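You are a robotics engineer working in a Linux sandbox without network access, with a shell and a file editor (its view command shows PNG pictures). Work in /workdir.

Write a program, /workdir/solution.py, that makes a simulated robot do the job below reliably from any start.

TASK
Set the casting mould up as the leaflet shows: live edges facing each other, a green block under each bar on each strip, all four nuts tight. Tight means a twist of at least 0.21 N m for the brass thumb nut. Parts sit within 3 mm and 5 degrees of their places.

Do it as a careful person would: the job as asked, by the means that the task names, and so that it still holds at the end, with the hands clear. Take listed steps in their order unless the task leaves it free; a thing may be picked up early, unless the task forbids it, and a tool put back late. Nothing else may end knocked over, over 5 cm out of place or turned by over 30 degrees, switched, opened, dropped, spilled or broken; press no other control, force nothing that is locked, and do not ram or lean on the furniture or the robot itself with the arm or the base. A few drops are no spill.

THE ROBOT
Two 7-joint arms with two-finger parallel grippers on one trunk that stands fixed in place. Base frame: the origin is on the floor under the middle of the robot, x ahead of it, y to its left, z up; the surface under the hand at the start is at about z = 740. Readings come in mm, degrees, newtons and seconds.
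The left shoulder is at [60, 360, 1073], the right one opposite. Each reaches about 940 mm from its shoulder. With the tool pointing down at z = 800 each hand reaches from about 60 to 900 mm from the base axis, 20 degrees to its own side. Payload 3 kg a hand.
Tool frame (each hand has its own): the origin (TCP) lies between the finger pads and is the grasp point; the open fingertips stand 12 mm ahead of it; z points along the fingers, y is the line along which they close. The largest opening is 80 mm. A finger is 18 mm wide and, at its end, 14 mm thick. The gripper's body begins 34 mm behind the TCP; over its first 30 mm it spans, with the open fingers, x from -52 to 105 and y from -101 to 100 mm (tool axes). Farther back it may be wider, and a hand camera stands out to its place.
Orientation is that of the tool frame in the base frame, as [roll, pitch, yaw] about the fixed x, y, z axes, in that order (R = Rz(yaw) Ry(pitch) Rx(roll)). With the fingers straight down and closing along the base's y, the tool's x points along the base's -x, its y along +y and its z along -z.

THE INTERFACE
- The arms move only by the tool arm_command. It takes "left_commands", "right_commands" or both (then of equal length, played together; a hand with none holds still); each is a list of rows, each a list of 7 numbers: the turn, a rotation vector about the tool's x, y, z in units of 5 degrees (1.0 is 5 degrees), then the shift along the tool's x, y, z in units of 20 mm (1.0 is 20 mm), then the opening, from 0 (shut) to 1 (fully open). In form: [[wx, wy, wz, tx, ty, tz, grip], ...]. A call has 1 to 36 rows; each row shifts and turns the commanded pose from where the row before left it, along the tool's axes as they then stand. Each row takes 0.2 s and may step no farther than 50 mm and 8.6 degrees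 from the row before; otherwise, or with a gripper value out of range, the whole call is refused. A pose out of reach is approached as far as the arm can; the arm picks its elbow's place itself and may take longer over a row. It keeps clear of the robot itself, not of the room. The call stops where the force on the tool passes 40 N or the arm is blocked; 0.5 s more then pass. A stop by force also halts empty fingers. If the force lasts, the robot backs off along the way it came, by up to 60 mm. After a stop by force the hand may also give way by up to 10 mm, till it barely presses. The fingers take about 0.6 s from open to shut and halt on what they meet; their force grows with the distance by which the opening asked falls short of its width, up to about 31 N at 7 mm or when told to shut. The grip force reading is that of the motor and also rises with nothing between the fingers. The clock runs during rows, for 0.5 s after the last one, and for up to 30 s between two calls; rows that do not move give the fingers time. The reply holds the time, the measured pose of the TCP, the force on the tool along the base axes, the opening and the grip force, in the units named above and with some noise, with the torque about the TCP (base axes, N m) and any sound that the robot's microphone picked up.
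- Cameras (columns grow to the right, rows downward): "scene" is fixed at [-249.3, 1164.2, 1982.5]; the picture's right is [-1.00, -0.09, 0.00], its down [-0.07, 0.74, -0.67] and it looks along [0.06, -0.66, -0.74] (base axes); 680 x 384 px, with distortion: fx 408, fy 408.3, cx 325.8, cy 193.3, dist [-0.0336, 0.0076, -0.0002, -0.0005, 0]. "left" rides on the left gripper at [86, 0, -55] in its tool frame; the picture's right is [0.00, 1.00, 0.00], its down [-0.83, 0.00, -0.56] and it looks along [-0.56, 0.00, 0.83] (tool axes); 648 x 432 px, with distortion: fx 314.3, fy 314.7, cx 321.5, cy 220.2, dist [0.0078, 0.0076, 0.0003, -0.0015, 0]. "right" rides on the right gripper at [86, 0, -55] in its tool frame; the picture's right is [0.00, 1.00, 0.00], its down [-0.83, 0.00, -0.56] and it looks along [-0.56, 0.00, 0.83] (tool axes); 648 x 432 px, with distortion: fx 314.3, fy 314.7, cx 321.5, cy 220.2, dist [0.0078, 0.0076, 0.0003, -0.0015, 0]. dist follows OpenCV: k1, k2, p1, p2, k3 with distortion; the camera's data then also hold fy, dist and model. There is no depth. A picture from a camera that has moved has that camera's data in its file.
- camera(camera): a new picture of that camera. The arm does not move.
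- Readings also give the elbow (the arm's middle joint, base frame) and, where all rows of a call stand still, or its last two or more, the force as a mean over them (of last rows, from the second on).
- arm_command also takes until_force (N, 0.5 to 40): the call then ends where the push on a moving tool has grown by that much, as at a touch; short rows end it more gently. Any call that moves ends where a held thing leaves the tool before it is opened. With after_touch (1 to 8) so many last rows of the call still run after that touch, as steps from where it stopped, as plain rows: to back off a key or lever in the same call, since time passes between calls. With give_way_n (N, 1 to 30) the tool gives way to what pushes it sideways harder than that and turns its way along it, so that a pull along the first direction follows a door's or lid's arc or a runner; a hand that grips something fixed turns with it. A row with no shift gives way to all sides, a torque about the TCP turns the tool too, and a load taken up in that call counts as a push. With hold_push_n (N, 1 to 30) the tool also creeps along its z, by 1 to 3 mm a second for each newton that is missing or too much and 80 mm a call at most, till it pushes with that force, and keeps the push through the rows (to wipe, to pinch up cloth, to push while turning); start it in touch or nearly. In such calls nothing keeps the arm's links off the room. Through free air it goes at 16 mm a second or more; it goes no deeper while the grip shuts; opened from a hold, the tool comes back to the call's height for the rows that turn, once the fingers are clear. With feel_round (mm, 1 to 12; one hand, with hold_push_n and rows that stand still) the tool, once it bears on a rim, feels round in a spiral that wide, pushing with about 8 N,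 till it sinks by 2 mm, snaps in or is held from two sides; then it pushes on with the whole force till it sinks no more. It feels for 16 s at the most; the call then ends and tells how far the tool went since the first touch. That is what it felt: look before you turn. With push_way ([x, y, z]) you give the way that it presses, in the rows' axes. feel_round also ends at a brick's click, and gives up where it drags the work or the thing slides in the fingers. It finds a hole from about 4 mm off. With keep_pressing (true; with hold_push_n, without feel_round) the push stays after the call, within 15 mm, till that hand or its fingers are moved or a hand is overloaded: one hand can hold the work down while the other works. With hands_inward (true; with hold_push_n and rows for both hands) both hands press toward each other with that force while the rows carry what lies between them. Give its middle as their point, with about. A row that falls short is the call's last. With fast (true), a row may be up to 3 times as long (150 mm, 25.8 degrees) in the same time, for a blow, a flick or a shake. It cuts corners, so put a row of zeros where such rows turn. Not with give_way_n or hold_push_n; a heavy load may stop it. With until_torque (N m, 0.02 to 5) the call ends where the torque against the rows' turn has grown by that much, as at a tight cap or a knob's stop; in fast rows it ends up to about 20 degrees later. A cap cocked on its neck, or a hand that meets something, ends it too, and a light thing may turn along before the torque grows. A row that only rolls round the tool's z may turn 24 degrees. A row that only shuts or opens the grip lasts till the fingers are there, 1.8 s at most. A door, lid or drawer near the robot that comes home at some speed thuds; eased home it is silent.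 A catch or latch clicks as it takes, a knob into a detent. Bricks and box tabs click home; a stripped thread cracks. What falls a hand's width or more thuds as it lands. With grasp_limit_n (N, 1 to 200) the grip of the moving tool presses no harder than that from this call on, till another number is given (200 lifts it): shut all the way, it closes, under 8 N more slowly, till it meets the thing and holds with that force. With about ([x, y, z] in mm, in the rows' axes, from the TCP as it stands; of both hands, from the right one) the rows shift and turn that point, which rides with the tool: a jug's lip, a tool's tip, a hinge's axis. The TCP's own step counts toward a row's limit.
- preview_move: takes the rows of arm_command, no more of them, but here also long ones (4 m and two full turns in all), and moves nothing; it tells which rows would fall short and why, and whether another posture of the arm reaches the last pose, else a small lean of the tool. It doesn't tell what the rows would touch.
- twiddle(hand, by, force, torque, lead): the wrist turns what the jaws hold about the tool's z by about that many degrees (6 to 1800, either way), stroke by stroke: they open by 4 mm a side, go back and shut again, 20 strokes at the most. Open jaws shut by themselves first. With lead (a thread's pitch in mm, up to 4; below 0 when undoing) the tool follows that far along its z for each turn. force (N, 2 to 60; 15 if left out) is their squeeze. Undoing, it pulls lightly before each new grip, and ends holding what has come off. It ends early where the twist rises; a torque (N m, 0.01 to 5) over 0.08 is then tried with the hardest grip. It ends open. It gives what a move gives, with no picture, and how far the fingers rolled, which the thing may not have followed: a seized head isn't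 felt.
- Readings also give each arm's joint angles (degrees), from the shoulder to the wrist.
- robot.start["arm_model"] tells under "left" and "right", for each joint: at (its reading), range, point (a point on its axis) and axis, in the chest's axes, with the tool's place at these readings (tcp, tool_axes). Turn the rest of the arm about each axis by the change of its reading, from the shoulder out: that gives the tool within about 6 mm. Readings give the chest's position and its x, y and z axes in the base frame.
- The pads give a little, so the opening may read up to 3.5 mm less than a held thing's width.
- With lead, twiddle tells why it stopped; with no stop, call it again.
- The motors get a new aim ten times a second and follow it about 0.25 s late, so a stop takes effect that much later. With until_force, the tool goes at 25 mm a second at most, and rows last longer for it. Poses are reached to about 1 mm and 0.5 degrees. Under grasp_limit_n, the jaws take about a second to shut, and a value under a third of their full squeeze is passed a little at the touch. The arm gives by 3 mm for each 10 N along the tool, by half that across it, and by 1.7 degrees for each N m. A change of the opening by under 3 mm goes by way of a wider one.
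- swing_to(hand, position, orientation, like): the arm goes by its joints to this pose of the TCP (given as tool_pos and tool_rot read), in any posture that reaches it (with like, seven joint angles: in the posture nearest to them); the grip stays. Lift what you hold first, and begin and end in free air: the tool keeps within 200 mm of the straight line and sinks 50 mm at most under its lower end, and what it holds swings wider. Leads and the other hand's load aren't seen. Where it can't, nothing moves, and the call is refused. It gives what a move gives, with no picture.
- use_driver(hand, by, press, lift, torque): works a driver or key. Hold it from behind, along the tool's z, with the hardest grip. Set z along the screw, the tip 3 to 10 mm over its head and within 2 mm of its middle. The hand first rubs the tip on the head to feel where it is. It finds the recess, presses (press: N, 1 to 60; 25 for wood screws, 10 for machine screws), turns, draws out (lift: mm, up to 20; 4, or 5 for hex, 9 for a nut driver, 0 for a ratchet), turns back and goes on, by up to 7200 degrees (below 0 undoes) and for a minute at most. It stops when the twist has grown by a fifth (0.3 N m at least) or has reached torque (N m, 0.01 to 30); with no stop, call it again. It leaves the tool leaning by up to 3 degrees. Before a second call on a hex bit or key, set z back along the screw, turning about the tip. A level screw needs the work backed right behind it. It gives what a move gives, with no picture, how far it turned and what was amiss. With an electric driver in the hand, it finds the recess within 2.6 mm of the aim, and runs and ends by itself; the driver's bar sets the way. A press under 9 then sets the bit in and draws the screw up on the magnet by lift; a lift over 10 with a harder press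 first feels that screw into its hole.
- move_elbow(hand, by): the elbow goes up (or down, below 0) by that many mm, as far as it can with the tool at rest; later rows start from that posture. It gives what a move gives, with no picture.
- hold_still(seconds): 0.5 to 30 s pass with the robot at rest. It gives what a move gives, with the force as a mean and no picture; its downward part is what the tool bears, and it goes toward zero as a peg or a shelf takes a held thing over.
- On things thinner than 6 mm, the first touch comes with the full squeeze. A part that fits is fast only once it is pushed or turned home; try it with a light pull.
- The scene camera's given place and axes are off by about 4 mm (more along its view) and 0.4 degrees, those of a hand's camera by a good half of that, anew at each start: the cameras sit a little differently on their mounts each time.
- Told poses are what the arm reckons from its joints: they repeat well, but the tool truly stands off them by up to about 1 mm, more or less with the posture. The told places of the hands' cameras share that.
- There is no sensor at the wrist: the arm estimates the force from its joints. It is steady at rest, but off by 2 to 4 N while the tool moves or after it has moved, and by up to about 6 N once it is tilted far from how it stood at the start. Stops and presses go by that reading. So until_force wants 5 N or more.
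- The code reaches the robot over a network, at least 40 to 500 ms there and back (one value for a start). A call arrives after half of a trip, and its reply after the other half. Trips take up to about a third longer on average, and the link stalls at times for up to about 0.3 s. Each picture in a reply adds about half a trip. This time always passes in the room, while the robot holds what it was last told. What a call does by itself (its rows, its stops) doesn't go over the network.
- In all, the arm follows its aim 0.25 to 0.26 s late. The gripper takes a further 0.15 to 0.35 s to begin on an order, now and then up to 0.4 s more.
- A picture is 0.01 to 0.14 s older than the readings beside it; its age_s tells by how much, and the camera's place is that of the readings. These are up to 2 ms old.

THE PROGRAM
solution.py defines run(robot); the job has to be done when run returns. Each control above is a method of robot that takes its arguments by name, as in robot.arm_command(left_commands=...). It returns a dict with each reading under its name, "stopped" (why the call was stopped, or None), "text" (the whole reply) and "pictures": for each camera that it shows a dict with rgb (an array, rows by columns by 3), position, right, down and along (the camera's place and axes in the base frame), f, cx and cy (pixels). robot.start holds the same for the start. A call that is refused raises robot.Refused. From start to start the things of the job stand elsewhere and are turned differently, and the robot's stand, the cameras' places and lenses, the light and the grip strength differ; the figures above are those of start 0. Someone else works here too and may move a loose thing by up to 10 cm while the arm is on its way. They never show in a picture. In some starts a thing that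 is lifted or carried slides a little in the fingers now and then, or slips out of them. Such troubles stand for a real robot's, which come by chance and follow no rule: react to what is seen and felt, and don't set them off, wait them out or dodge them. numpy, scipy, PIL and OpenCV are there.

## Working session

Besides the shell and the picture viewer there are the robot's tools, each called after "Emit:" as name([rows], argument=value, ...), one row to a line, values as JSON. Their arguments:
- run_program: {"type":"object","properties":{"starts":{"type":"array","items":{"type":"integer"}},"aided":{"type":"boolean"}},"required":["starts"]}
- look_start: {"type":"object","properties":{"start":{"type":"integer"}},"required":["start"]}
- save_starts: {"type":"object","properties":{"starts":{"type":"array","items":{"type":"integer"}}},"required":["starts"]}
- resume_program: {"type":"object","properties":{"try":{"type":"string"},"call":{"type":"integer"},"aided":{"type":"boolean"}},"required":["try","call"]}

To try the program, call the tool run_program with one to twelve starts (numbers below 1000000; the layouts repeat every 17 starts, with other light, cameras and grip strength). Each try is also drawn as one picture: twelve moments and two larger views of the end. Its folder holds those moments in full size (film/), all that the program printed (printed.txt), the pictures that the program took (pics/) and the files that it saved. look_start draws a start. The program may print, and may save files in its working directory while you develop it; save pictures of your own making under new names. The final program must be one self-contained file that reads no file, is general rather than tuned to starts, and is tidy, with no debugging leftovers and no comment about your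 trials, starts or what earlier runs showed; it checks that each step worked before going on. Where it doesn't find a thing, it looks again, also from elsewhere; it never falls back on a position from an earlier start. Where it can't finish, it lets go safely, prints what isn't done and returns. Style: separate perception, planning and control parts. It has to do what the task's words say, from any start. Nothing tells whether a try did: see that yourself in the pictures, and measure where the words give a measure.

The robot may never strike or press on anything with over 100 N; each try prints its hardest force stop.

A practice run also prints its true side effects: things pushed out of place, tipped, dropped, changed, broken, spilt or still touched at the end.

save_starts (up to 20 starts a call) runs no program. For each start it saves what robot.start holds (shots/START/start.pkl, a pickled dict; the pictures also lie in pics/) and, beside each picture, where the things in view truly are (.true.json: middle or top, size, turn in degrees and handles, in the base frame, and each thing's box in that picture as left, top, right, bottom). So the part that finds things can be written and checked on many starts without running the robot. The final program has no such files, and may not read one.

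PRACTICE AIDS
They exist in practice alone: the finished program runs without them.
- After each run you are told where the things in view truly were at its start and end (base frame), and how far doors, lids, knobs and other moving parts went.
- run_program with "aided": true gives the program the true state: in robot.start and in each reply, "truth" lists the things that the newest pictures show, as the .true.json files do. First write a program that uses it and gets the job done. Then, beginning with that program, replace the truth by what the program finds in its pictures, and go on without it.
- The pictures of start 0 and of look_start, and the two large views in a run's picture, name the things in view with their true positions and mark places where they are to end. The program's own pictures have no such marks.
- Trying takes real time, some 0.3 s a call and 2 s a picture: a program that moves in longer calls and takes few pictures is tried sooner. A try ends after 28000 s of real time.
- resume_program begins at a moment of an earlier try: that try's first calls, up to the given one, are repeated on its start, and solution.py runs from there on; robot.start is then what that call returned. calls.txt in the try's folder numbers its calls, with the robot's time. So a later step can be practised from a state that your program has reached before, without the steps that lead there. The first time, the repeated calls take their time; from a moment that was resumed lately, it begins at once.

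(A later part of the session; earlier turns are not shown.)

View /tmp/s117.png

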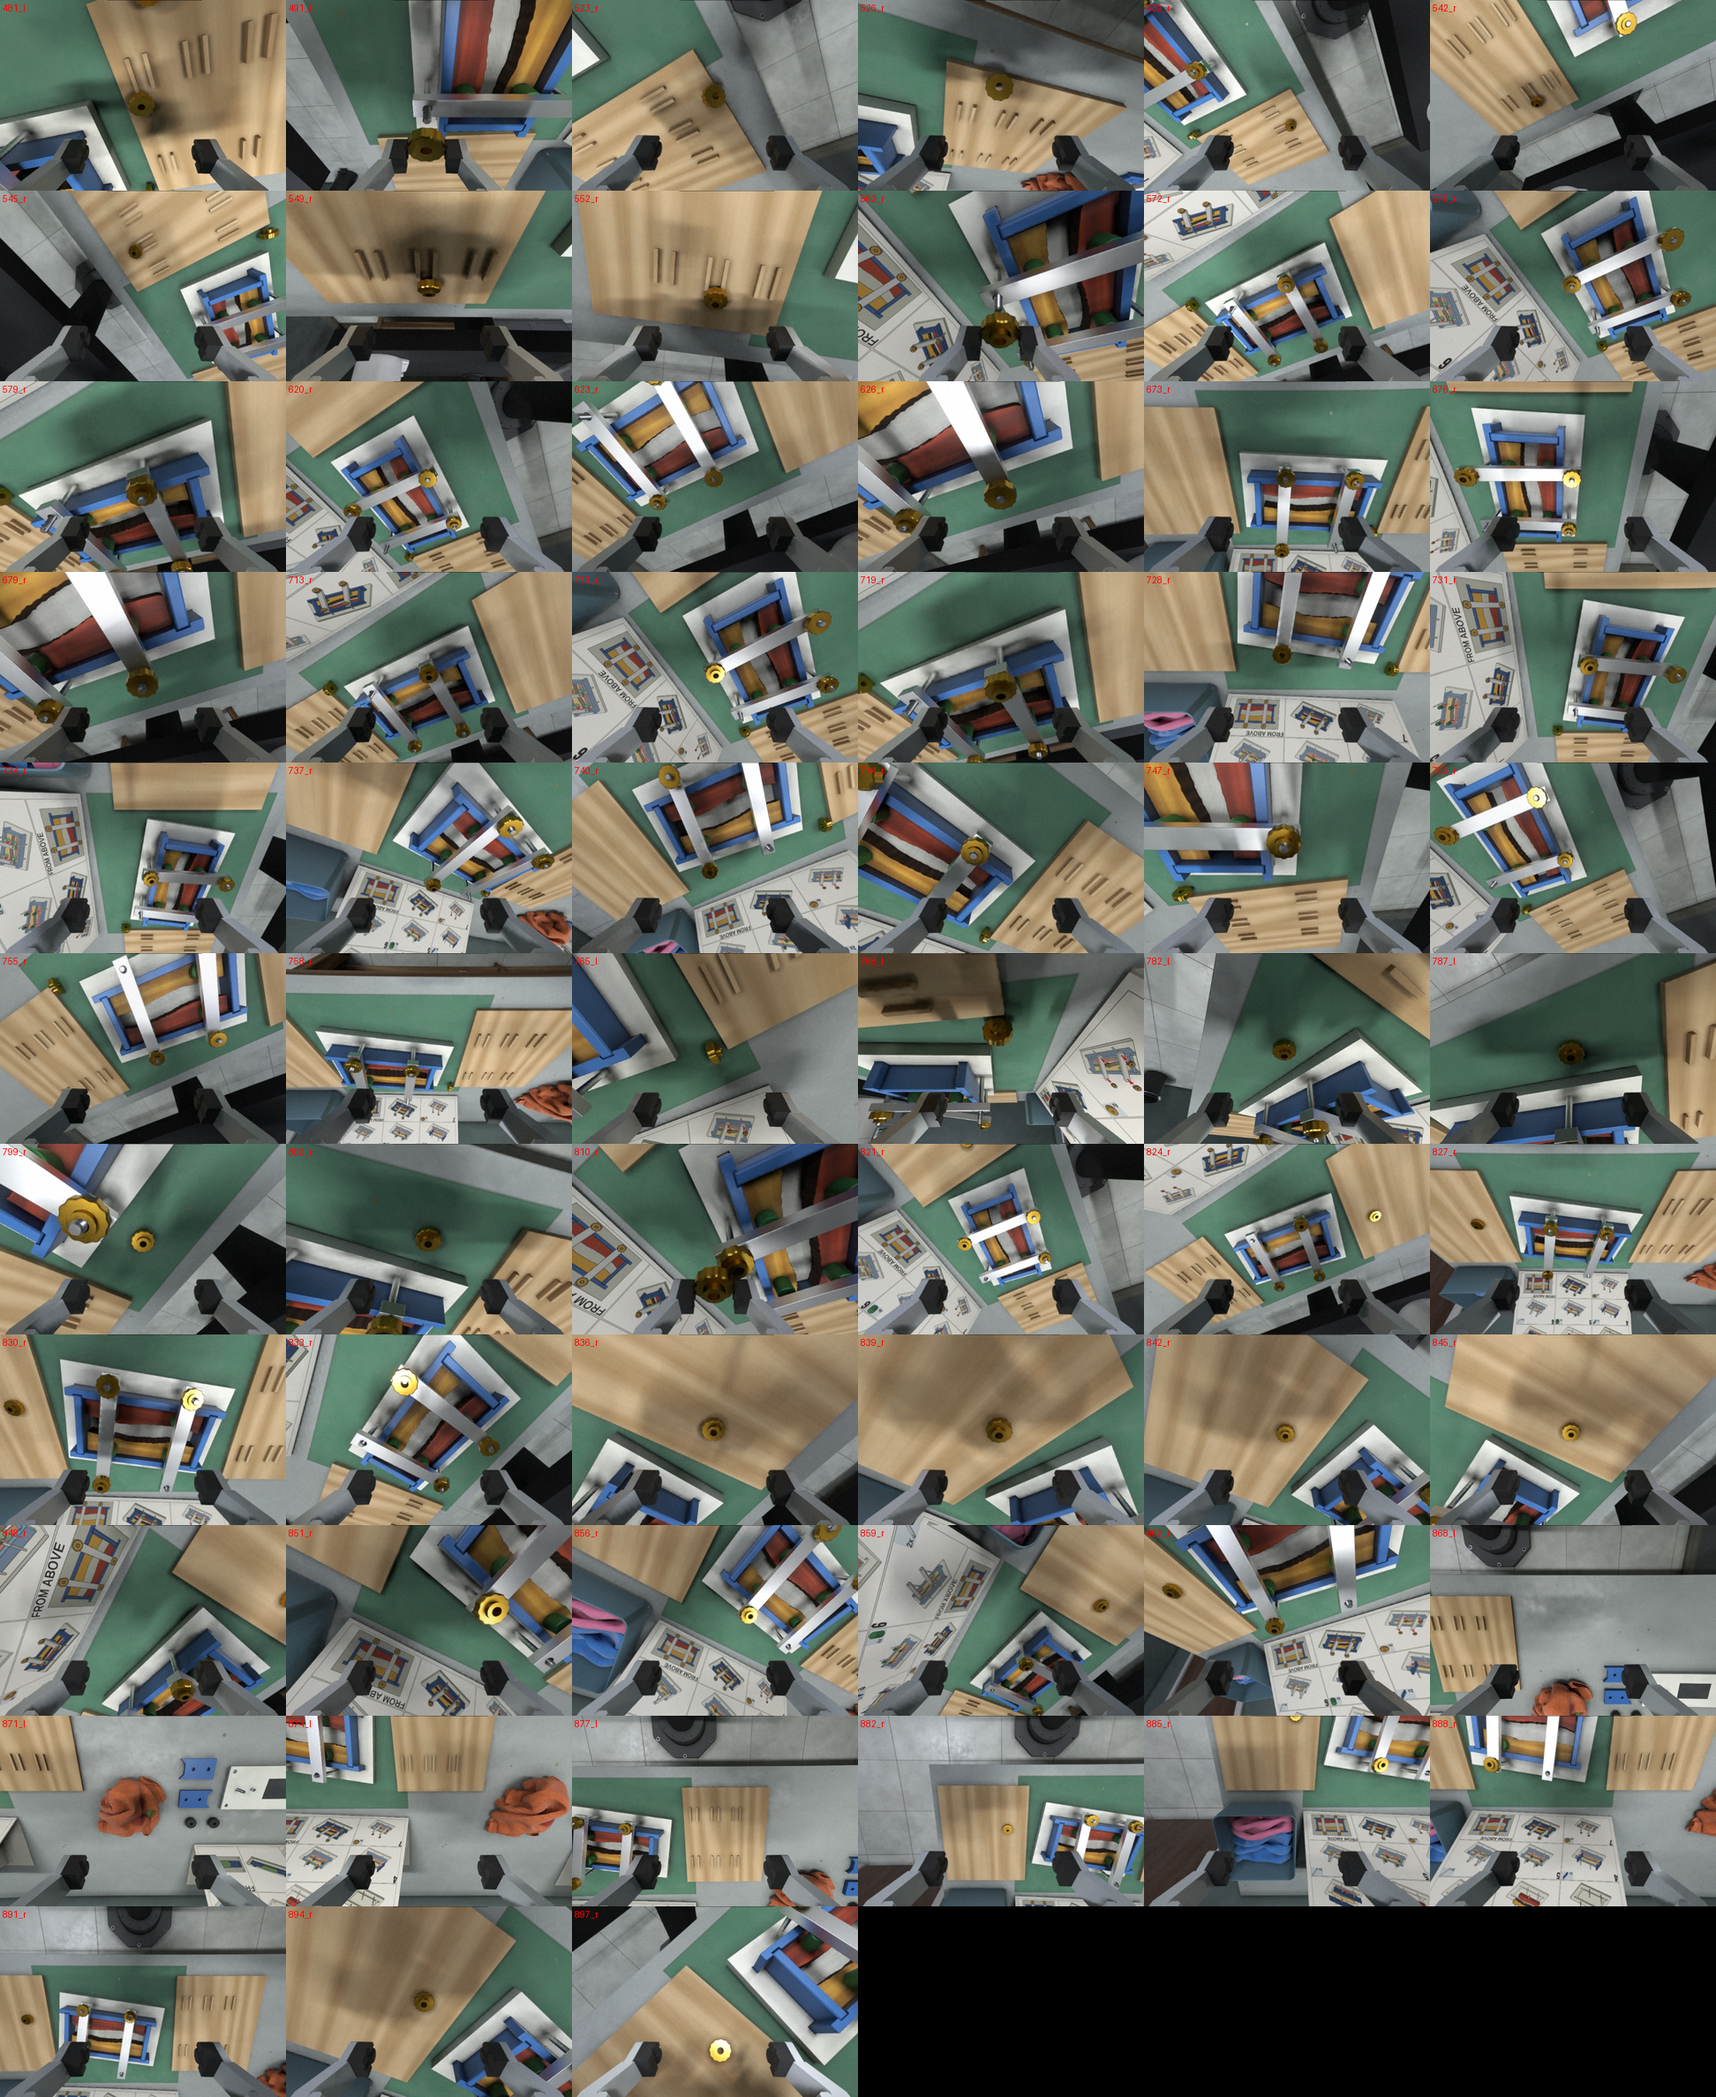

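View /tmp/s123.png

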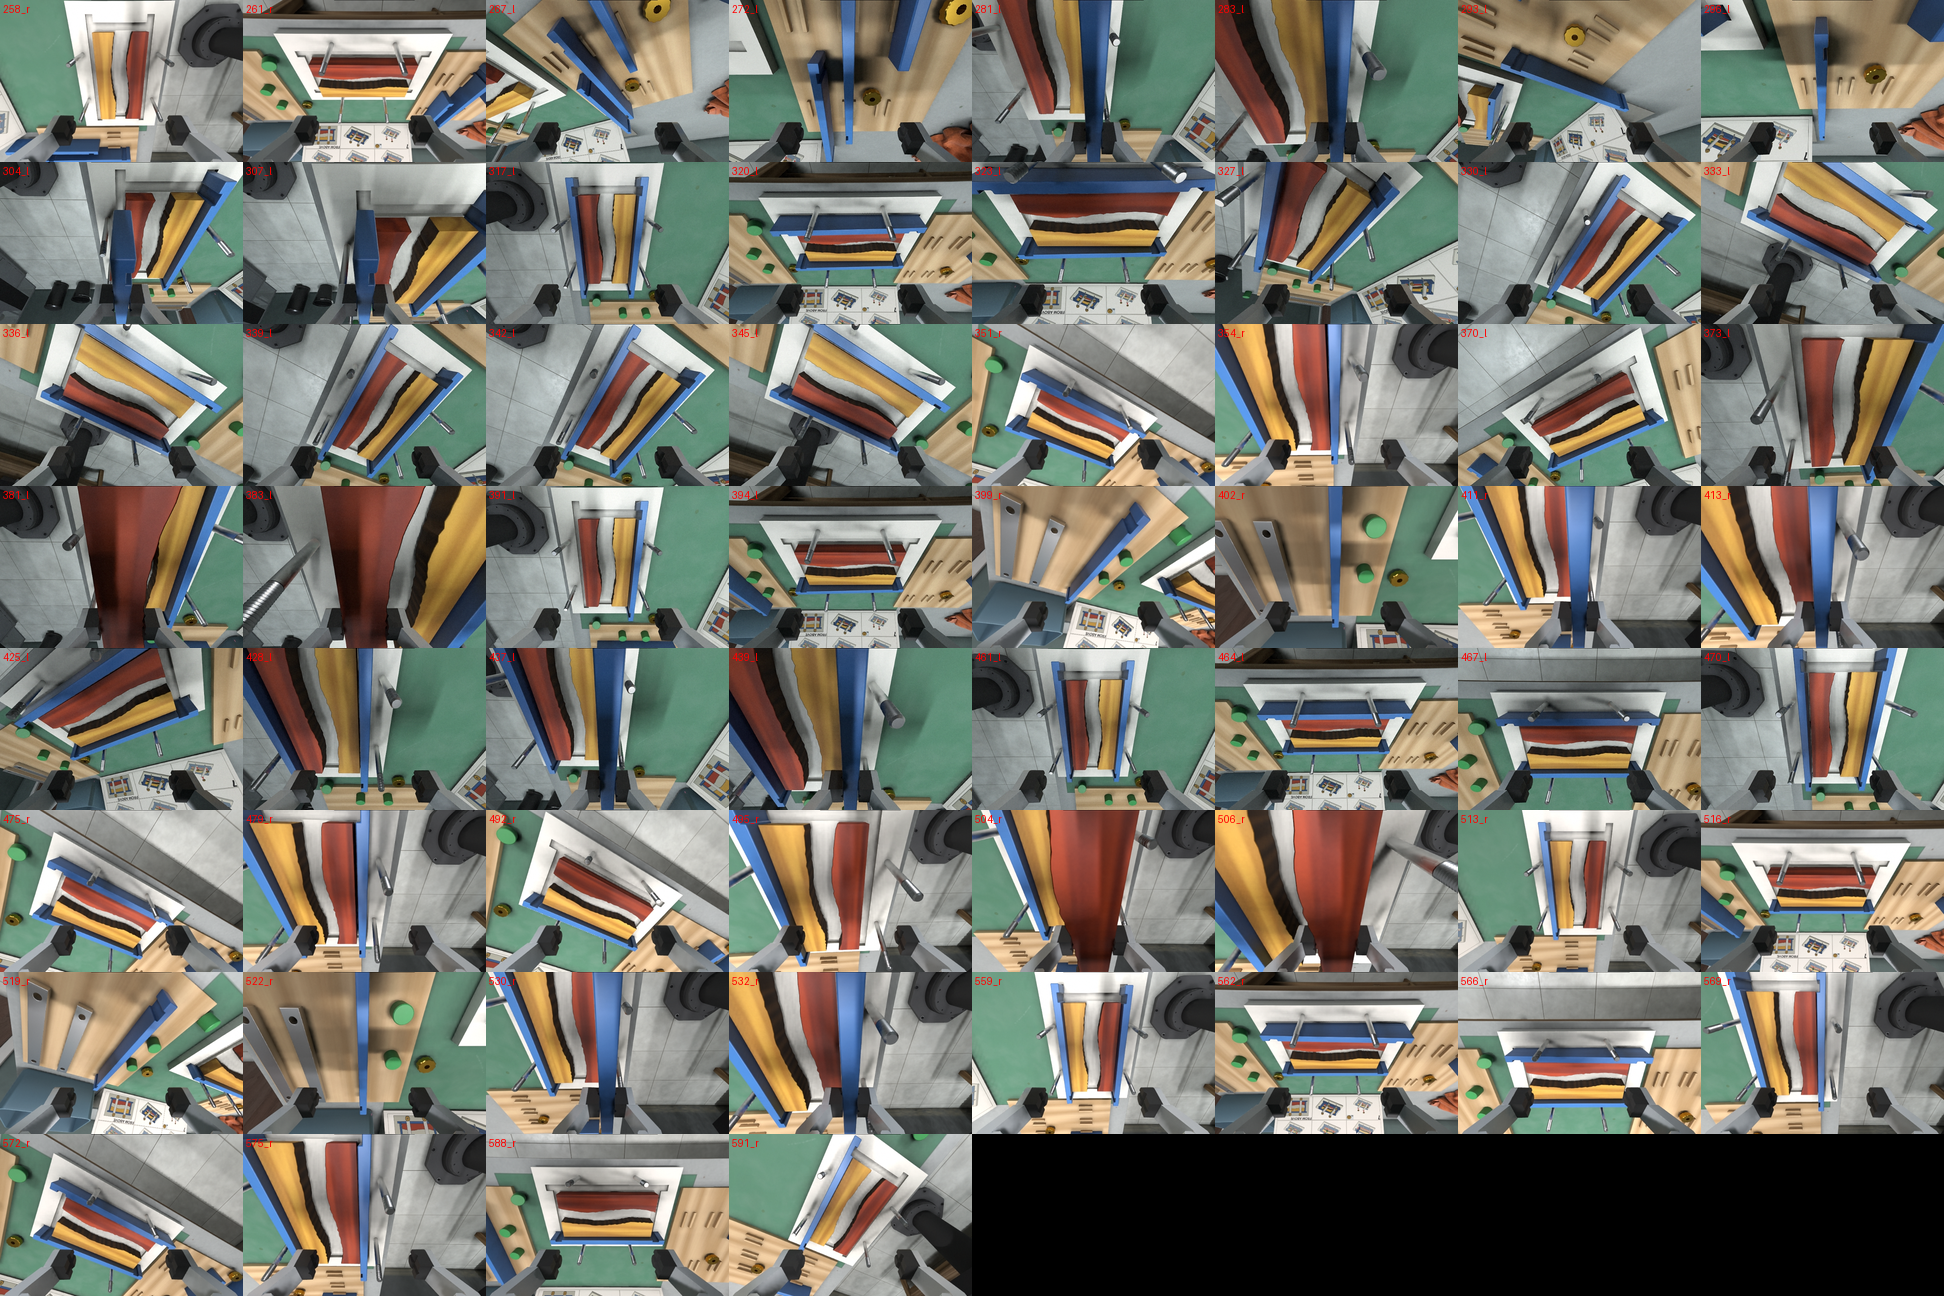

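```bash
cd /workdir; cat src/70_job.py; cat src/40_planning.py
```

```text
# ======================================================================================
# The job
# ======================================================================================

MOST_TRIES_IN_VAIN = 16


class Job:
    def __init__(self, robot):
        self.place = Workplace(robot)
        self.scene = self.place.scene
        self.handler = Handler(self.place)
        self.mishaps = (Trouble, robot.Refused)
        self.hemmed_in = []

    def candidates(self, slots):
        """The loose parts that fit the slots, after a search if none is known."""
        def loose():
            return [part for part in self.scene.loose_parts() if part.kind in {slot.kind for slot in slots}]

        if not loose():
            self.place.look_everywhere()
        if not loose():
            raise Trouble(f"no {slots[0].kind} is in sight")
        return loose()

    def choose(self, parts, slots):
        """The next transfer for one of the parts, planned on a close look at it."""
        scene = self.scene
        transfer = plan_next(scene, parts, slots)
        for _ in range(2):
            if transfer:
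                self.handler.look_closely(transfer)
                part, side = transfer.part, transfer.side
                transfer = plan_next(scene, [part], slots, [side]) or plan_next(scene, [part], slots)
                if transfer and transfer.side == side:
                    return transfer
        if not transfer:
            scene.refused.clear()
            self.hemmed_in = parts if slots else []
            for part in parts:
                self.place.look_again(part)
            raise Trouble(f"there is no way to take a {parts[0].kind}")
        return transfer

    def advance(self, parts, slots):
        """Bring one of the parts to one of the slots, or to a spot from which it can go there."""
        transfer = self.choose(parts, slots)
        arm, goal = self.place.arms[transfer.side], transfer.goal
        self.handler.pick(transfer)
        while goal and goal.relay:
            arm = self.handler.hand_over(arm, goal)
            goal = plan_onward(self.scene, arm.side, arm.load, arm.hold, slots)
        if not goal:
            raise Trouble(f"there is no way on for a {arm.load.kind}")
        (self.handler.seat if goal.slot else self.handler.put_down)(arm, goal)

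    def bring_base_near(self, target):
        """Clear the way for a base that stands too far off, or pull it nearer."""
        if blocking := in_the_way(self.scene, target):
            self.advance([max(blocking, key=lambda part: SHAPES[part.kind].size[0])], [])
        else:
            self.handler.haul(target)

    def recover(self):
        """Get the hands free and clear after a trouble."""
        for arm in sorted(self.place.arms.values(), key=lambda arm: bool(arm.load)):
            other = self.place.arms[OTHER_SIDE[arm.side]]
            if arm.load:
                arm.move(arm.aim)
            if other.load and distance(arm.pose, other.pose) < 260:
                self.handler.withdraw(arm)
            elif arm.load and arm.holds_width(arm.hold.width):
                self.set_aside(arm)
            elif arm.load or arm.aim[2, 3] < 900:
                if arm.load:
                    arm.load.lost = True
                self.handler.let_go(arm)
            arm.load, arm.grip = None, 1.0

    def set_aside(self, arm):
        """Put the held part on a free spot or, failing that, on what is under it."""
        part = arm.load
        for _ in range(2):
            try:
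                if lowest(part.kind, part.pose) < 850:
                    arm.move(within_reach(arm.side, raised(arm.aim, 850 - lowest(part.kind, part.pose))), step=20.0)
                goal = arm.holds_width(arm.hold.width) and plan_put_down(self.scene, arm.side, part, arm.hold)
                if goal:
                    return self.handler.put_down(arm, goal)
            except Trouble as trouble:
                print(trouble)
        if arm.holds_width(arm.hold.width):
            arm.lower(raised(arm.aim, TABLE_Z - lowest(part.kind, part.pose)))
        part.lost = True
        self.handler.let_go(arm)

    def obstacle(self):
        """A loose part that must go to a free spot first: it lies on a shaken mould, or hems another one in."""
        scene, hemmed_in, self.hemmed_in = self.scene, self.hemmed_in, []
        on_mould = [part for part in scene.loose_parts() if scene.shaken and scene.is_over_base(part.pose)]
        return scene.neighbour_of(hemmed_in) or max(on_mould, key=lambda part: part.pose[2, 3], default=None)

    def work_on(self, number):
        """Do the next thing for a step of the leaflet; returns the number of the step to go on with."""
        scene = self.scene
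        if scene.base_lost:
            self.place.find_base_again()
        for part in [part for part in scene.parts if part.lost]:
            self.place.find_again(part)
        scene.claim_slots(STEPS[:number + 1])
        slots, due = scene.open_slots(STEPS[number]), [nut for nut in scene.loose_nuts() if scene.is_due(nut)]
        if obstacle := self.obstacle():
            self.advance([obstacle], [])
        elif scene.shaken or not (slots or due):
            self.place.inspect()
            return next((i for i, step in enumerate(STEPS) if scene.unfinished(step)), len(STEPS))
        elif due:
            self.handler.resume_nut(due[0])
        elif (target := haul_target(scene)) is not None:
            self.bring_base_near(target)
        else:
            self.advance(self.candidates(slots), slots)
        return number

    def assemble(self):
        """Work through the steps for as long as that leads somewhere."""
        scene, number, least_left, in_vain = self.scene, 0, math.inf, 0
        while number < len(STEPS) and in_vain < MOST_TRIES_IN_VAIN:
            try:
                number = self.work_on(number)
            except self.mishaps as trouble:
                print(trouble)
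                scene.shaken |= any(arm.load and scene.is_over_base(arm.pose, 60.0) for arm in self.place.arms.values())
                with contextlib.suppress(*self.mishaps):
                    self.recover()
            left = sum(len(scene.open_slots(step)) + len(scene.unfinished(step)) for step in STEPS)
            least_left, in_vain = min(least_left, left), 0 if left < least_left else in_vain + 1

    def finish(self):
        """Leave the hands empty and clear, and tell how things stand."""
        with contextlib.suppress(*self.mishaps):
            self.recover()
        for arm in self.place.arms.values():
            with contextlib.suppress(*self.mishaps):
                self.place.park(arm)
        undone = [slot.kind for step in STEPS for slot in self.scene.unfinished(step)]
        twists = [part.twist for part in self.scene.parts if part.tight]
        if twists:
            print("Twist of the nuts in N m:", ", ".join(f"{twist:.2f}" for twist in twists))
        if undone:
            print("Not done, still to be placed or tightened:", ", ".join(undone))
        elif min(twists) < TIGHT_TWIST:
            print("The mould is set up, but not every nut could be shown to be tight.")
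        else:
            print("The mould is set up and all four nuts are tight.")


def run(robot):
    job = Job(robot)
    try:
        job.place.explore()
        job.assemble()
    except job.mishaps as trouble:
        print(trouble)
    job.finish()

# ======================================================================================
# Planning, 1: the mould as the leaflet shows it, and what is known of the scene
# ======================================================================================

@dataclass(eq=False)
class Slot:
    """A part's place on the base. The part may first touch something `entry` mm above that place,
    and up to `safe` mm above it the fingers can let go without its toppling."""
    kind: str
    pose: np.ndarray
    entry: float
    safe: float


@dataclass(eq=False)
class Part:
    """A part is `vouched` for once a fresh search has found it just where a close look had failed to,
    and `hard_to_see` once a picture has failed to show it between the fingers.
    `twist` is what a tight nut was measured to resist."""
    kind: str
    pose: np.ndarray
    slot: Slot = None
    run_down: bool = False
    tight: bool = False
    twist: float = 0.0
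    lost: bool = False
    vouched: bool = False
    hard_to_see: bool = False


HALF_TURNS = (np.eye(4), turn(z=180))
STEPS = [
    [Slot(kind, half @ shift(0, 30.2, 12), 0.0, 7.0) for kind, half in zip(("yellow strip", "red strip"), HALF_TURNS)],
    [Slot("long wall", half @ shift(0, 56, 15), GROOVE_DEPTH, 7.5) for half in HALF_TURNS],
    [Slot("short wall", half @ shift(106, 0, 15) @ turn(z=90), 42.0, 20.0) for half in HALF_TURNS],
    [Slot("block", shift(x, math.copysign(33.6, y), 35), 0.0, 7.0) for x, y in STUDS],
    [Slot("bar", half @ shift(STUD_X, 0, 52) @ turn(z=90), 30.0, 7.5) for half in HALF_TURNS],
    [Slot("nut", shift(x, y, 65.5), 18.0, 4.5) for x, y in STUDS],
]
THREAD_START = 8.3
NEEDED = collections.Counter(slot.kind for step in STEPS for slot in step)


def sits_right(base, part, slot):
    """Whether a part is close enough to a slot, also for the parts that are to follow."""
    place = base @ slot.pose
    if part.kind in ROUND:
        return np.linalg.norm((part.pose - place)[:3, 3] * (1, 1, 0.6)) < 2.2 and is_level(part.pose, 12.0)
    error = min((pose_error(place, pose) for pose in symmetries(part.kind, part.pose)), key=np.linalg.norm)
    error[2] = max(error[2], error[2] / 2.5)
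    limits = (2.0, 1.5, 1.8, 4.0, 1.0, 1.0) if part.kind.endswith("strip") else (2.2, 2.2, 1.8, 4.5, 1.0, 2.0)
    return bool((np.abs(error) < np.multiply(limits, (1, 1, 1, 1, 250 / SHAPES[part.kind].size[0], 1))).all())


def is_pushed_aside(base, strip):
    """Whether a strip is nearly as far from lying flush along its wall as the task allows."""
    error = pose_error(base @ strip.slot.pose @ shift(y=0.4), strip.pose)
    return np.hypot(*error[:2]) > 2.3 or abs(error[5]) > 3.5


class Scene:
    """Where the base, the parts and the obstacles are believed to be.
    The mould is `shaken` from a mishap near it until it has been inspected."""

    def __init__(self):
        self.base = None
        self.base_lost = False
        self.shaken = False
        self.bench = None
        self.parts = []
        self.refused = []
        self.false_finds = []
        self.misfits = []
        self.relaid = []

    def things(self, *without):
        base = [] if self.base is None else [("base", self.base)]
        return base + [(part.kind, part.pose) for part in self.parts if part not in without]

    def points(self, *without):
        clouds = [transform(pose, SHAPES[kind].skin) for kind, pose in self.things(*without)]
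        return np.vstack(clouds + [self.bench.points if self.bench else np.zeros((0, 3))])

    def move_base(self, pose):
        for part in self.parts:
            if part.slot:
                part.pose = pose @ inverse(self.base) @ part.pose
        self.base = pose

    def is_over_base(self, pose, margin=0.0):
        return bool((np.abs((inverse(self.base) @ pose)[:2, 3]) < SHAPES["base"].size[:2] / 2 + margin).all())

    def grounded(self, kind, pose):
        """The pose moved onto the table or a board where it is fitted just beside or below that level.
        A round part that lies flat takes the base's heading, along which the gaps of the mould run."""
        if abs(lying_roll(kind, pose)) == 180 and not kind.endswith("strip"):
            pose = pose @ turn(y=180)
        if kind in ROUND and is_level(pose):
            middle = shift(*pose[:3, 3])
            pose = middle @ turn(z=heading(self.base) - heading(pose)) @ inverse(middle) @ pose
        bottom, roll = lowest(kind, pose), turn(x=lying_roll(kind, pose))
        for level in () if self.is_over_base(pose) else (TABLE_Z, TABLE_Z + BOARD_HEIGHT):
            if abs(bottom - level) < 4.0 or bottom < level == TABLE_Z:
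                if kind not in ROUND and tilt(pose @ roll) < 3.0 and abs(pose[2, 0]) * SHAPES[kind].size[0] < 3.0:
                    pose = upright(pose @ roll) @ inverse(roll)
                return raised(pose, level - lowest(kind, pose))
        return pose

    def loose_parts(self):
        return [part for part in self.parts if not part.slot]

    def neighbour_of(self, parts):
        """The loose part that comes nearest to one of the parts, if it may keep the fingers from it."""
        def gap(other):
            return min((SHAPES[part.kind].solids[0].depth_outside(
                transform(inverse(part.pose) @ other.pose, SHAPES[other.kind].skin)).min()
                for part in parts if part is not other), default=math.inf)

        return min((other for other in self.loose_parts() if gap(other) < 30.0), key=gap, default=None)

    def claim_slots(self, steps):
        """Count in the parts that have come to be in a slot of these steps, or on a stud."""
        for part in self.loose_parts():
            slots = [slot for step in steps for slot in self.open_slots(step) if slot.kind == part.kind != "nut"]
            part.slot = next((slot for slot in slots if sits_right(self.base, part, slot)), None)
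            if self.stud_of(part) in self.open_slots(STEPS[-1]):
                part.slot = self.stud_of(part)

    def open_slots(self, step):
        return [slot for slot in step if not any(part.slot is slot for part in self.parts)]

    def unfinished(self, step):
        return self.open_slots(step) + [part.slot for part in self.loose_nuts() if part.slot in step]

    def loose_nuts(self):
        return [part for part in self.parts if part.kind == "nut" and part.slot and not part.tight]

    def height_of(self, nut):
        return nut.pose[2, 3] - (self.base @ nut.slot.pose)[2, 3]

    def stud_of(self, part):
        """The slot of the stud whose thread holds this part, if there is one."""
        for slot in STEPS[-1] if part.kind == "nut" else ():
            offset = part.pose[:3, 3] - (self.base @ slot.pose)[:3, 3]
            if np.linalg.norm(offset[:2]) < 9.0 and -6.0 < offset[2] < THREAD_START + 4:
                return slot
        return None

    def is_due(self, nut):
        """Whether a nut is to be turned now. Alone on its bar it stops short, or it would lever the bar up."""
        on_bar = [part for part in self.parts if part.run_down and part.slot.pose[0, 3] == nut.slot.pose[0, 3]]
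        return not nut.tight and (not nut.run_down or len(on_bar) == 2)

    def covers(self, part):
        """The parts of later steps that are in place on this one's side, and a loose bar that lies on it."""
        rank = {slot: i for i, step in enumerate(STEPS) for slot in step}

        def is_cover(other):
            if not other.slot:
                return other.kind == "bar" and distance(other.pose, part.pose) < 45.0
< truncated lines 330-554 >
...PES[kind].live_edge.T).min(), -half[2]), (x, *half[1:])])
    return np.array([(x, *-half[1:]), (x, *half[1:])])


def hold_at(kind, roll, way, offset, pitch, standoff, lean=0.0):
    """A hold that is `offset` mm from the part's middle toward the camera's side, which `way` gives."""
    corners = transform(turn(x=-roll), section(kind, -way * offset))
    low, high = corners.min(axis=0), corners.max(axis=0)
    level = max(high[2] - 9, low[2] + 8) if roll else GRIPS[kind][0]
    pose = (turn(x=roll) @ shift(low[0], (low[1] + high[1]) / 2, level) @ turn(z=90 - 90 * way) @ turn(y=pitch)
            @ shift(z=standoff) @ turn(x=lean) @ DOWN)
    return Hold(pose, NUT_WIDTH if kind == "nut" else high[1] - low[1], 0.05 * abs(pitch) + abs(lean), roll)


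@functools.cache
def holds(kind, roll=0):
    """All the holds on a part, the best first."""
    _, standoffs, offsets = GRIPS[kind]
    pitches = range(-120, 121, 15) if kind in ROUND else (0, -12, 12, -24, 24, -36, 36)
    ways = (1,) if len(symmetries(kind, np.eye(4))) > 1 and not roll else (1, -1)
    if roll:
        end = int(SHAPES[kind].size[0] / 2 - 9)
        standoffs, offsets, pitches = (7.0, 9.5), sorted(np.linspace(-end, end, 9), key=abs), (0, -14, 14)
    found = []
    for (i, standoff), (j, offset), pitch, way, lean in itertools.product(
            enumerate(standoffs), enumerate(offsets), pitches, ways, (0, -5, 5) if roll else (0,)):
        found.append(hold_at(kind, roll, way, offset, pitch, standoff, lean))
        found[-1].cost += 2.0 * i + 1.5 * j
    return sorted(found, key=lambda hold: hold.cost)


@functools.cache
def end_holds(kind, roll):
    """Holds near an end of a long part, with the hand leaning outward, that leave room for the other hand."""
    offsets = (40,) if kind == "short wall" else (50, 75)
    return [hold_at(kind, roll, way, offset, -10, 7.0 if roll else GRIPS[kind][1][0]) for offset in offsets for way in (1, -1)]


@functools.cache
def tip_holds(kind):
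    """Holds far out on a long part, the last resort where something stands along its side."""
    ways = (1,) if len(symmetries(kind, np.eye(4))) > 1 else (1, -1)
    found = []
    for inset, end, way, pitch in itertools.product((28, 15, 5), (1, -1), ways, (0, -14, 14)):
        found.append(hold_at(kind, 0, way, end * (SHAPES[kind].size[0] / 2 - inset), pitch, GRIPS[kind][1][0]))
        found[-1].cost += 50.0 - inset
    return found


def symmetries(kind, pose):
    """The poses in which a part looks the same and the fingers can close level on it."""
    if kind not in ROUND:
        return [pose @ half for half in HALF_TURNS[:2 if kind in ("bar", "short wall") else 1]]
    if kind == "block" and pose[2, 2] < 0:
        pose = pose @ turn(y=180)
    if is_level(pose):
        level = upright(pose) @ turn(y=180 * (pose[2, 2] < 0))
        return [level @ turn(z=angle) for angle in np.arange(0, 360, 22.5)]
    pose = pose @ turn(z=math.degrees(math.atan2(pose[2, 1], pose[2, 0])))
    return [pose @ half @ over for half in HALF_TURNS for over in (np.eye(4), turn(y=180))[:2 if kind == "block" else 1]]


def best_goal(scene, points, side, hold, goals, plays, limit=math.inf):
    """The goal at which the hand has most ease and room, with the fingers open by one of the plays."""
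    best = None
    for cost, goal in sorted(((g.cost + reach_cost(scene, side, g.pose @ hold.pose, 35.0), g) for g in goals),
                             key=lambda option: option[0]):
        if cost >= limit:
            break
        tool = goal.pose @ hold.pose
        on_ribs = scene.bench.is_ribbed(tool[:2, 3]) and tool[2, 3] - 12 < TABLE_Z + BOARD_HEIGHT + RIB_HEIGHT
        for rank, play in enumerate(plays):
            gap = clearance(points, hand_boxes(hold.width + play), tool, stretch=3.0)
            total = cost + 1.5 * rank + 1.2 * max(0.0, 8 - gap) + 6 * on_ribs
            if gap > 1.5 and total < limit:
                best, limit = replace(goal, cost=total, opening=hold.width + play), total
    return best


def slot_goals(scene, kind, slots, hold):
    if kind == "nut" and hold.pitch > LEVEL_ENOUGH:
        return []
    return [Goal(pose, slot=slot) for slot in slots if slot.kind == kind
            for pose in symmetries(kind, scene.base @ slot.pose)]


def backed(tool, height):
    """The tool pose drawn up and out of a grasp, with neither finger moving toward the part."""
    return shift(*(height * unit(UP - tool[2, 1] * tool[:3, 1]))) @ tool


def seated_tool(kind, pose, hold):
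    """The tool pose that brings a held part to a pose. A nut is to turn about the tool's axis,
    so for it the tool stands plumb."""
    tool = pose @ hold.pose
    if kind == "nut":
        tool = upright(tool @ DOWN) @ DOWN
        collar = (0, 0, -SHAPES[kind].size[2] / 2)
        tool[:3, 3] += transform(pose, collar) - transform(tool @ inverse(hold.pose), collar)
    return tool


def source_goals(part):
    """The poses in which to take a part; a wall may also be tipped a little by the closing fingers."""
    if lying_roll(part.kind, part.pose):
        return [Goal(part.pose)]
    sources = [Goal(pose) for pose in symmetries(part.kind, part.pose)]
    if part.kind.endswith("wall"):
        top = shift(z=GRIPS[part.kind][0])
        sources += [Goal(source.pose @ top @ turn(x=tip) @ inverse(top), 8.0 + abs(tip))
                    for source in sources for tip in (-7, 7, -14, 14)]
    return sources


def plan_transfer(scene, part, choices, goals_for, sides):
    """The cheapest way to take a part, by one of the holds, to one of the goals that `goals_for(side, hold)` gives."""
    around, with_part = scene.points(part), scene.points()
    sources = source_goals(part)
    best, limit = None, math.inf
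    for hold, side in itertools.product(choices, sides):
        goals = goals_for(side, hold) if hold.cost < limit else []
        source = goals and best_goal(scene, with_part, side, hold, sources, (16.0, 10.0, 6.0), limit - hold.cost)
        goal = source and best_goal(scene, around, side, hold, goals, (RELEASE_PLAY,), limit - hold.cost - source.cost)
        if goal:
            best = Transfer(part, side, hold, source, goal)
            limit = best.cost
    return best


def plan_regrip(scene, nut):
    """The arm and the tool pose for taking hold of a nut that is on its stud, with the wrist wound back."""
    tools = [pose @ holds("nut")[0].pose for pose in symmetries("nut", nut.pose)]
    cost, side, tool = min(((reach_cost(scene, side, tool, 35.0) - 0.03 * twist_and_lean(side, tool)[0], side, tool)
                            for side in SHOULDERS for tool in tools), key=lambda option: option[0])
    return (side, tool) if cost < math.inf else None


def haul_target(scene):
    """Where the base must be pulled to for a plumb hand to reach all of its studs.
    None if it is near enough, or if a bar leaves no room to take hold of a stud."""
    def reached(pose, spare):
        return all(min(wrist_distance(side, pose @ slot.pose @ DOWN) for side in SHOULDERS) < REACH[1] - spare
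                   for slot in STEPS[-1])

    if reached(scene.base, 6.0) or any(part.kind == "bar" and part.slot for part in scene.parts):
        return None
    return next((pose for pose in (shift(-x) @ scene.base for x in range(0, 200, 5)) if reached(pose, 11.0)), None)


def in_the_way(scene, target):
    """The loose parts that the base would push on its way to the target."""
    plate = SHAPES["base"].solids[0]
    return [part for part in scene.loose_parts() if
            plate.depth_outside(transform(inverse(target) @ part.pose, SHAPES[part.kind].skin) * (1, 1, 0)).min() < 20.0]


def plan_haul(scene):
    """The arm and the tool pose for pulling the base by the one of its two near studs that lags behind."""
    stud = sorted((scene.base @ shift(x, y) for x, y in STUDS), key=lambda pose: pose[0, 3])[1]
    goals, points = [Goal(stud @ turn(z=angle)) for angle in range(0, 360, 30)], scene.points()
    options = [(best_goal(scene, points, side, STUD_HOLD, goals, (24.0,)), side) for side in SHOULDERS]
    goal, side = min(options, key=lambda option: option[0].cost if option[0] else math.inf)
    return goal and (side, goal.pose @ STUD_HOLD.pose)


def relay_approach(tool):
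    """The poses by which a hand comes to a part in the other hand: from its own side, then along its fingers."""
    back = tool @ shift(z=-55)
    return [shift(*(110 * unit(tool[:3, 0] * (1, 1, 0)))) @ back, back, tool]


@functools.cache
def meetings(kind, side, hold):
    """Poses in the air at which the other hand can take a fallen part over, a quarter turn nearer upright.
    The two hands stand in a V, each on its own side and with its camera outward."""
    way, roll = math.copysign(1, hold.pose[0, 0]), hold.roll - int(math.copysign(90, hold.roll))
    relay = next(relay for relay in end_holds(kind, roll) if relay.pose[0, 0] * way < 0)
    options = []
    for x, y, yaw, share in itertools.product(range(400, 611, 70), range(-220, 221, 110), (-36, -20, 20, 36), (0.5, 0.41, 0.59)):
        pose = (shift(x, y, MEETING_HEIGHT) @ turn(z=yaw + math.copysign(90, way * SHOULDERS[side][1]))
                @ turn(x=-(hold.roll + share * (roll - hold.roll))))
        giver, taker = (max(posture_cost(arm, tool) for tool in relay_approach(pose @ grip.pose)[::2])
                        for arm, grip in ((side, hold), (OTHER_SIDE[side], relay)))
        if giver + taker < math.inf:
            options.append((giver + taker, Goal(pose, taker, relay=relay)))
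    return [goal for _, goal in sorted(options, key=lambda option: option[0])]


def meeting_goals(scene, part, side, hold):
    """The handiest meetings that leave the other hand room, rather beside the mould than above it."""
    points, boxes = scene.points(part), hand_boxes(FULL_OPENING)

    def is_open(goal):
        return all(clearance(points, boxes, tool) > 15 and not scene.was_refused(OTHER_SIDE[side], tool)
                   for tool in relay_approach(goal.pose @ goal.relay.pose))

    return [replace(goal, cost=goal.cost + 0.04 * max(0.0, 200 - np.linalg.norm((goal.pose - scene.base)[:2, 3])))
            for goal in itertools.islice(filter(is_open, meetings(part.kind, side, hold)), 12)]


def plan_direct(scene, part, slots, sides=SHOULDERS):
    """A transfer straight to a slot or, for a fallen part, into the other hand."""
    roll = lying_roll(part.kind, part.pose)
    if roll:
        return plan_transfer(scene, part, end_holds(part.kind, roll), functools.partial(meeting_goals, scene, part), sides)
    return plan_transfer(scene, part, holds(part.kind), lambda side, hold: slot_goals(scene, part.kind, slots, hold), sides)


def free_spots(scene, part, roll=0):
    """Poses in which a part can rest on its own on the mat or a flat board, the roomiest first."""
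    bench, plan = scene.bench, scene.bench.plan
    length, width, height = np.abs(turn(x=roll)[:3, :3]) @ SHAPES[part.kind].size
    free = bench.room & ~plan.cover(scene.things(part), 0)
    remote = np.min([np.linalg.norm(plan.xy - shoulder[:2], axis=2) for shoulder in SHOULDERS.values()], axis=0) > 815
    if (target := haul_target(scene)) is not None:
        free &= ~plan.cover([("base", target)], 25)
    spine = np.linspace(-1, 1, 9) * (length - width) / 2
    spots = []
    for level, yaw in itertools.product((TABLE_Z, TABLE_Z + BOARD_HEIGHT), range(0, 1 if part.kind in ROUND else 360, 45)):
        room = plan.cell * cv2.distanceTransform((free & (bench.height == level)).astype(np.uint8), cv2.DIST_L2, 3)
        cells = np.round(np.outer(spine, turn(z=yaw)[:2, 0]) / plan.cell).astype(int)
        gaps = np.min([np.roll(room, (-y, -x), (0, 1)) for x, y in cells], axis=0) - width / 2
        merit = np.minimum(gaps, 40) - 0.05 * np.linalg.norm(plan.xy - scene.base[:2, 3], axis=2) + 100
        merit[(gaps < 6) | remote] = 0
        for _ in range(10 if part.kind in ROUND else 3):
            cell = np.unravel_index(merit.argmax(), merit.shape)
            if merit[cell] > 0:
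                spots.append((merit[cell], shift(*plan.xy[cell], level + height / 2) @ turn(z=yaw) @ turn(x=-roll)))
                merit[np.linalg.norm(plan.xy - plan.xy[cell], axis=2) < 50] = 0
    return [pose for _, pose in sorted(spots, key=lambda spot: -spot[0])]


def staging_goals(scene, part, slots, spots):
    """Where and how to let go of a part so that it comes to rest on a spot,
    ready for a direct transfer to one of the slots, if any are given."""
    goals, start, usable = [], part.pose, 0
    leans = (0, -14, 14, -27, 27) if part.kind in ROUND else (0,)
    if part.kind == "nut" and tilt(start) > 110:
        leans = (-90, 90, -100, 100)
    for spot in spots:
        part.pose = spot
        onward = usable < 5 and plan_direct(scene, part, slots)
        if onward or not slots:
            usable += 1
            for pose, lean in itertools.product([spot] if lying_roll(part.kind, spot) else symmetries(part.kind, spot), leans):
                pose = pose @ turn(y=lean)
                pose = raised(pose, lowest(part.kind, spot) - lowest(part.kind, pose))
                goals.append(Goal(pose, (onward.cost if slots else 0.3 * usable) + 0.5 * abs(abs(lean) - abs(leans[0]))))
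    part.pose = start
    return goals


def plan_staging(scene, part, slots, sides):
    roll = lying_roll(part.kind, part.pose)
    goals = staging_goals(scene, part, slots, free_spots(scene, part, roll))
    choices = holds(part.kind, roll) + ([] if roll or part.kind in ROUND else tip_holds(part.kind))
    return plan_transfer(scene, part, choices, lambda side, hold: goals, sides)


def plan_next(scene, parts, slots, sides=SHOULDERS):
    """The next transfer for one of the parts: a direct one, or else one to a free spot."""
    for planner in (plan_direct, plan_staging):
        options = [transfer for transfer in (planner(scene, part, slots, sides) for part in parts) if transfer]
        if options:
            return min(options, key=lambda transfer: transfer.cost)
    return None


def plan_onward(scene, side, part, hold, slots):
    """The next goal on the way to a slot for a part that is in the hand."""
    goals = meeting_goals(scene, part, side, hold) if hold.roll else slot_goals(scene, part.kind, slots, hold)
    return best_goal(scene, scene.points(part), side, hold, goals, (RELEASE_PLAY,)) or plan_put_down(scene, side, part, hold)


def plan_put_down(scene, side, part, hold):
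    """Where to leave a part that is in the hand: ready for its slot if that can be, else anywhere free."""
    points, spots = scene.points(part), free_spots(scene, part, hold.roll)

    def best_of(goals):
        return best_goal(scene, points, side, hold, goals, (RELEASE_PLAY,))

    if part.kind not in ROUND:
        spots = [spot for spot in spots if best_of([Goal(spot)])][:12]
    slots = [slot for step in STEPS for slot in scene.open_slots(step)]
    return best_of(staging_goals(scene, part, slots, spots)) or best_of([Goal(spot) for spot in spots])
```

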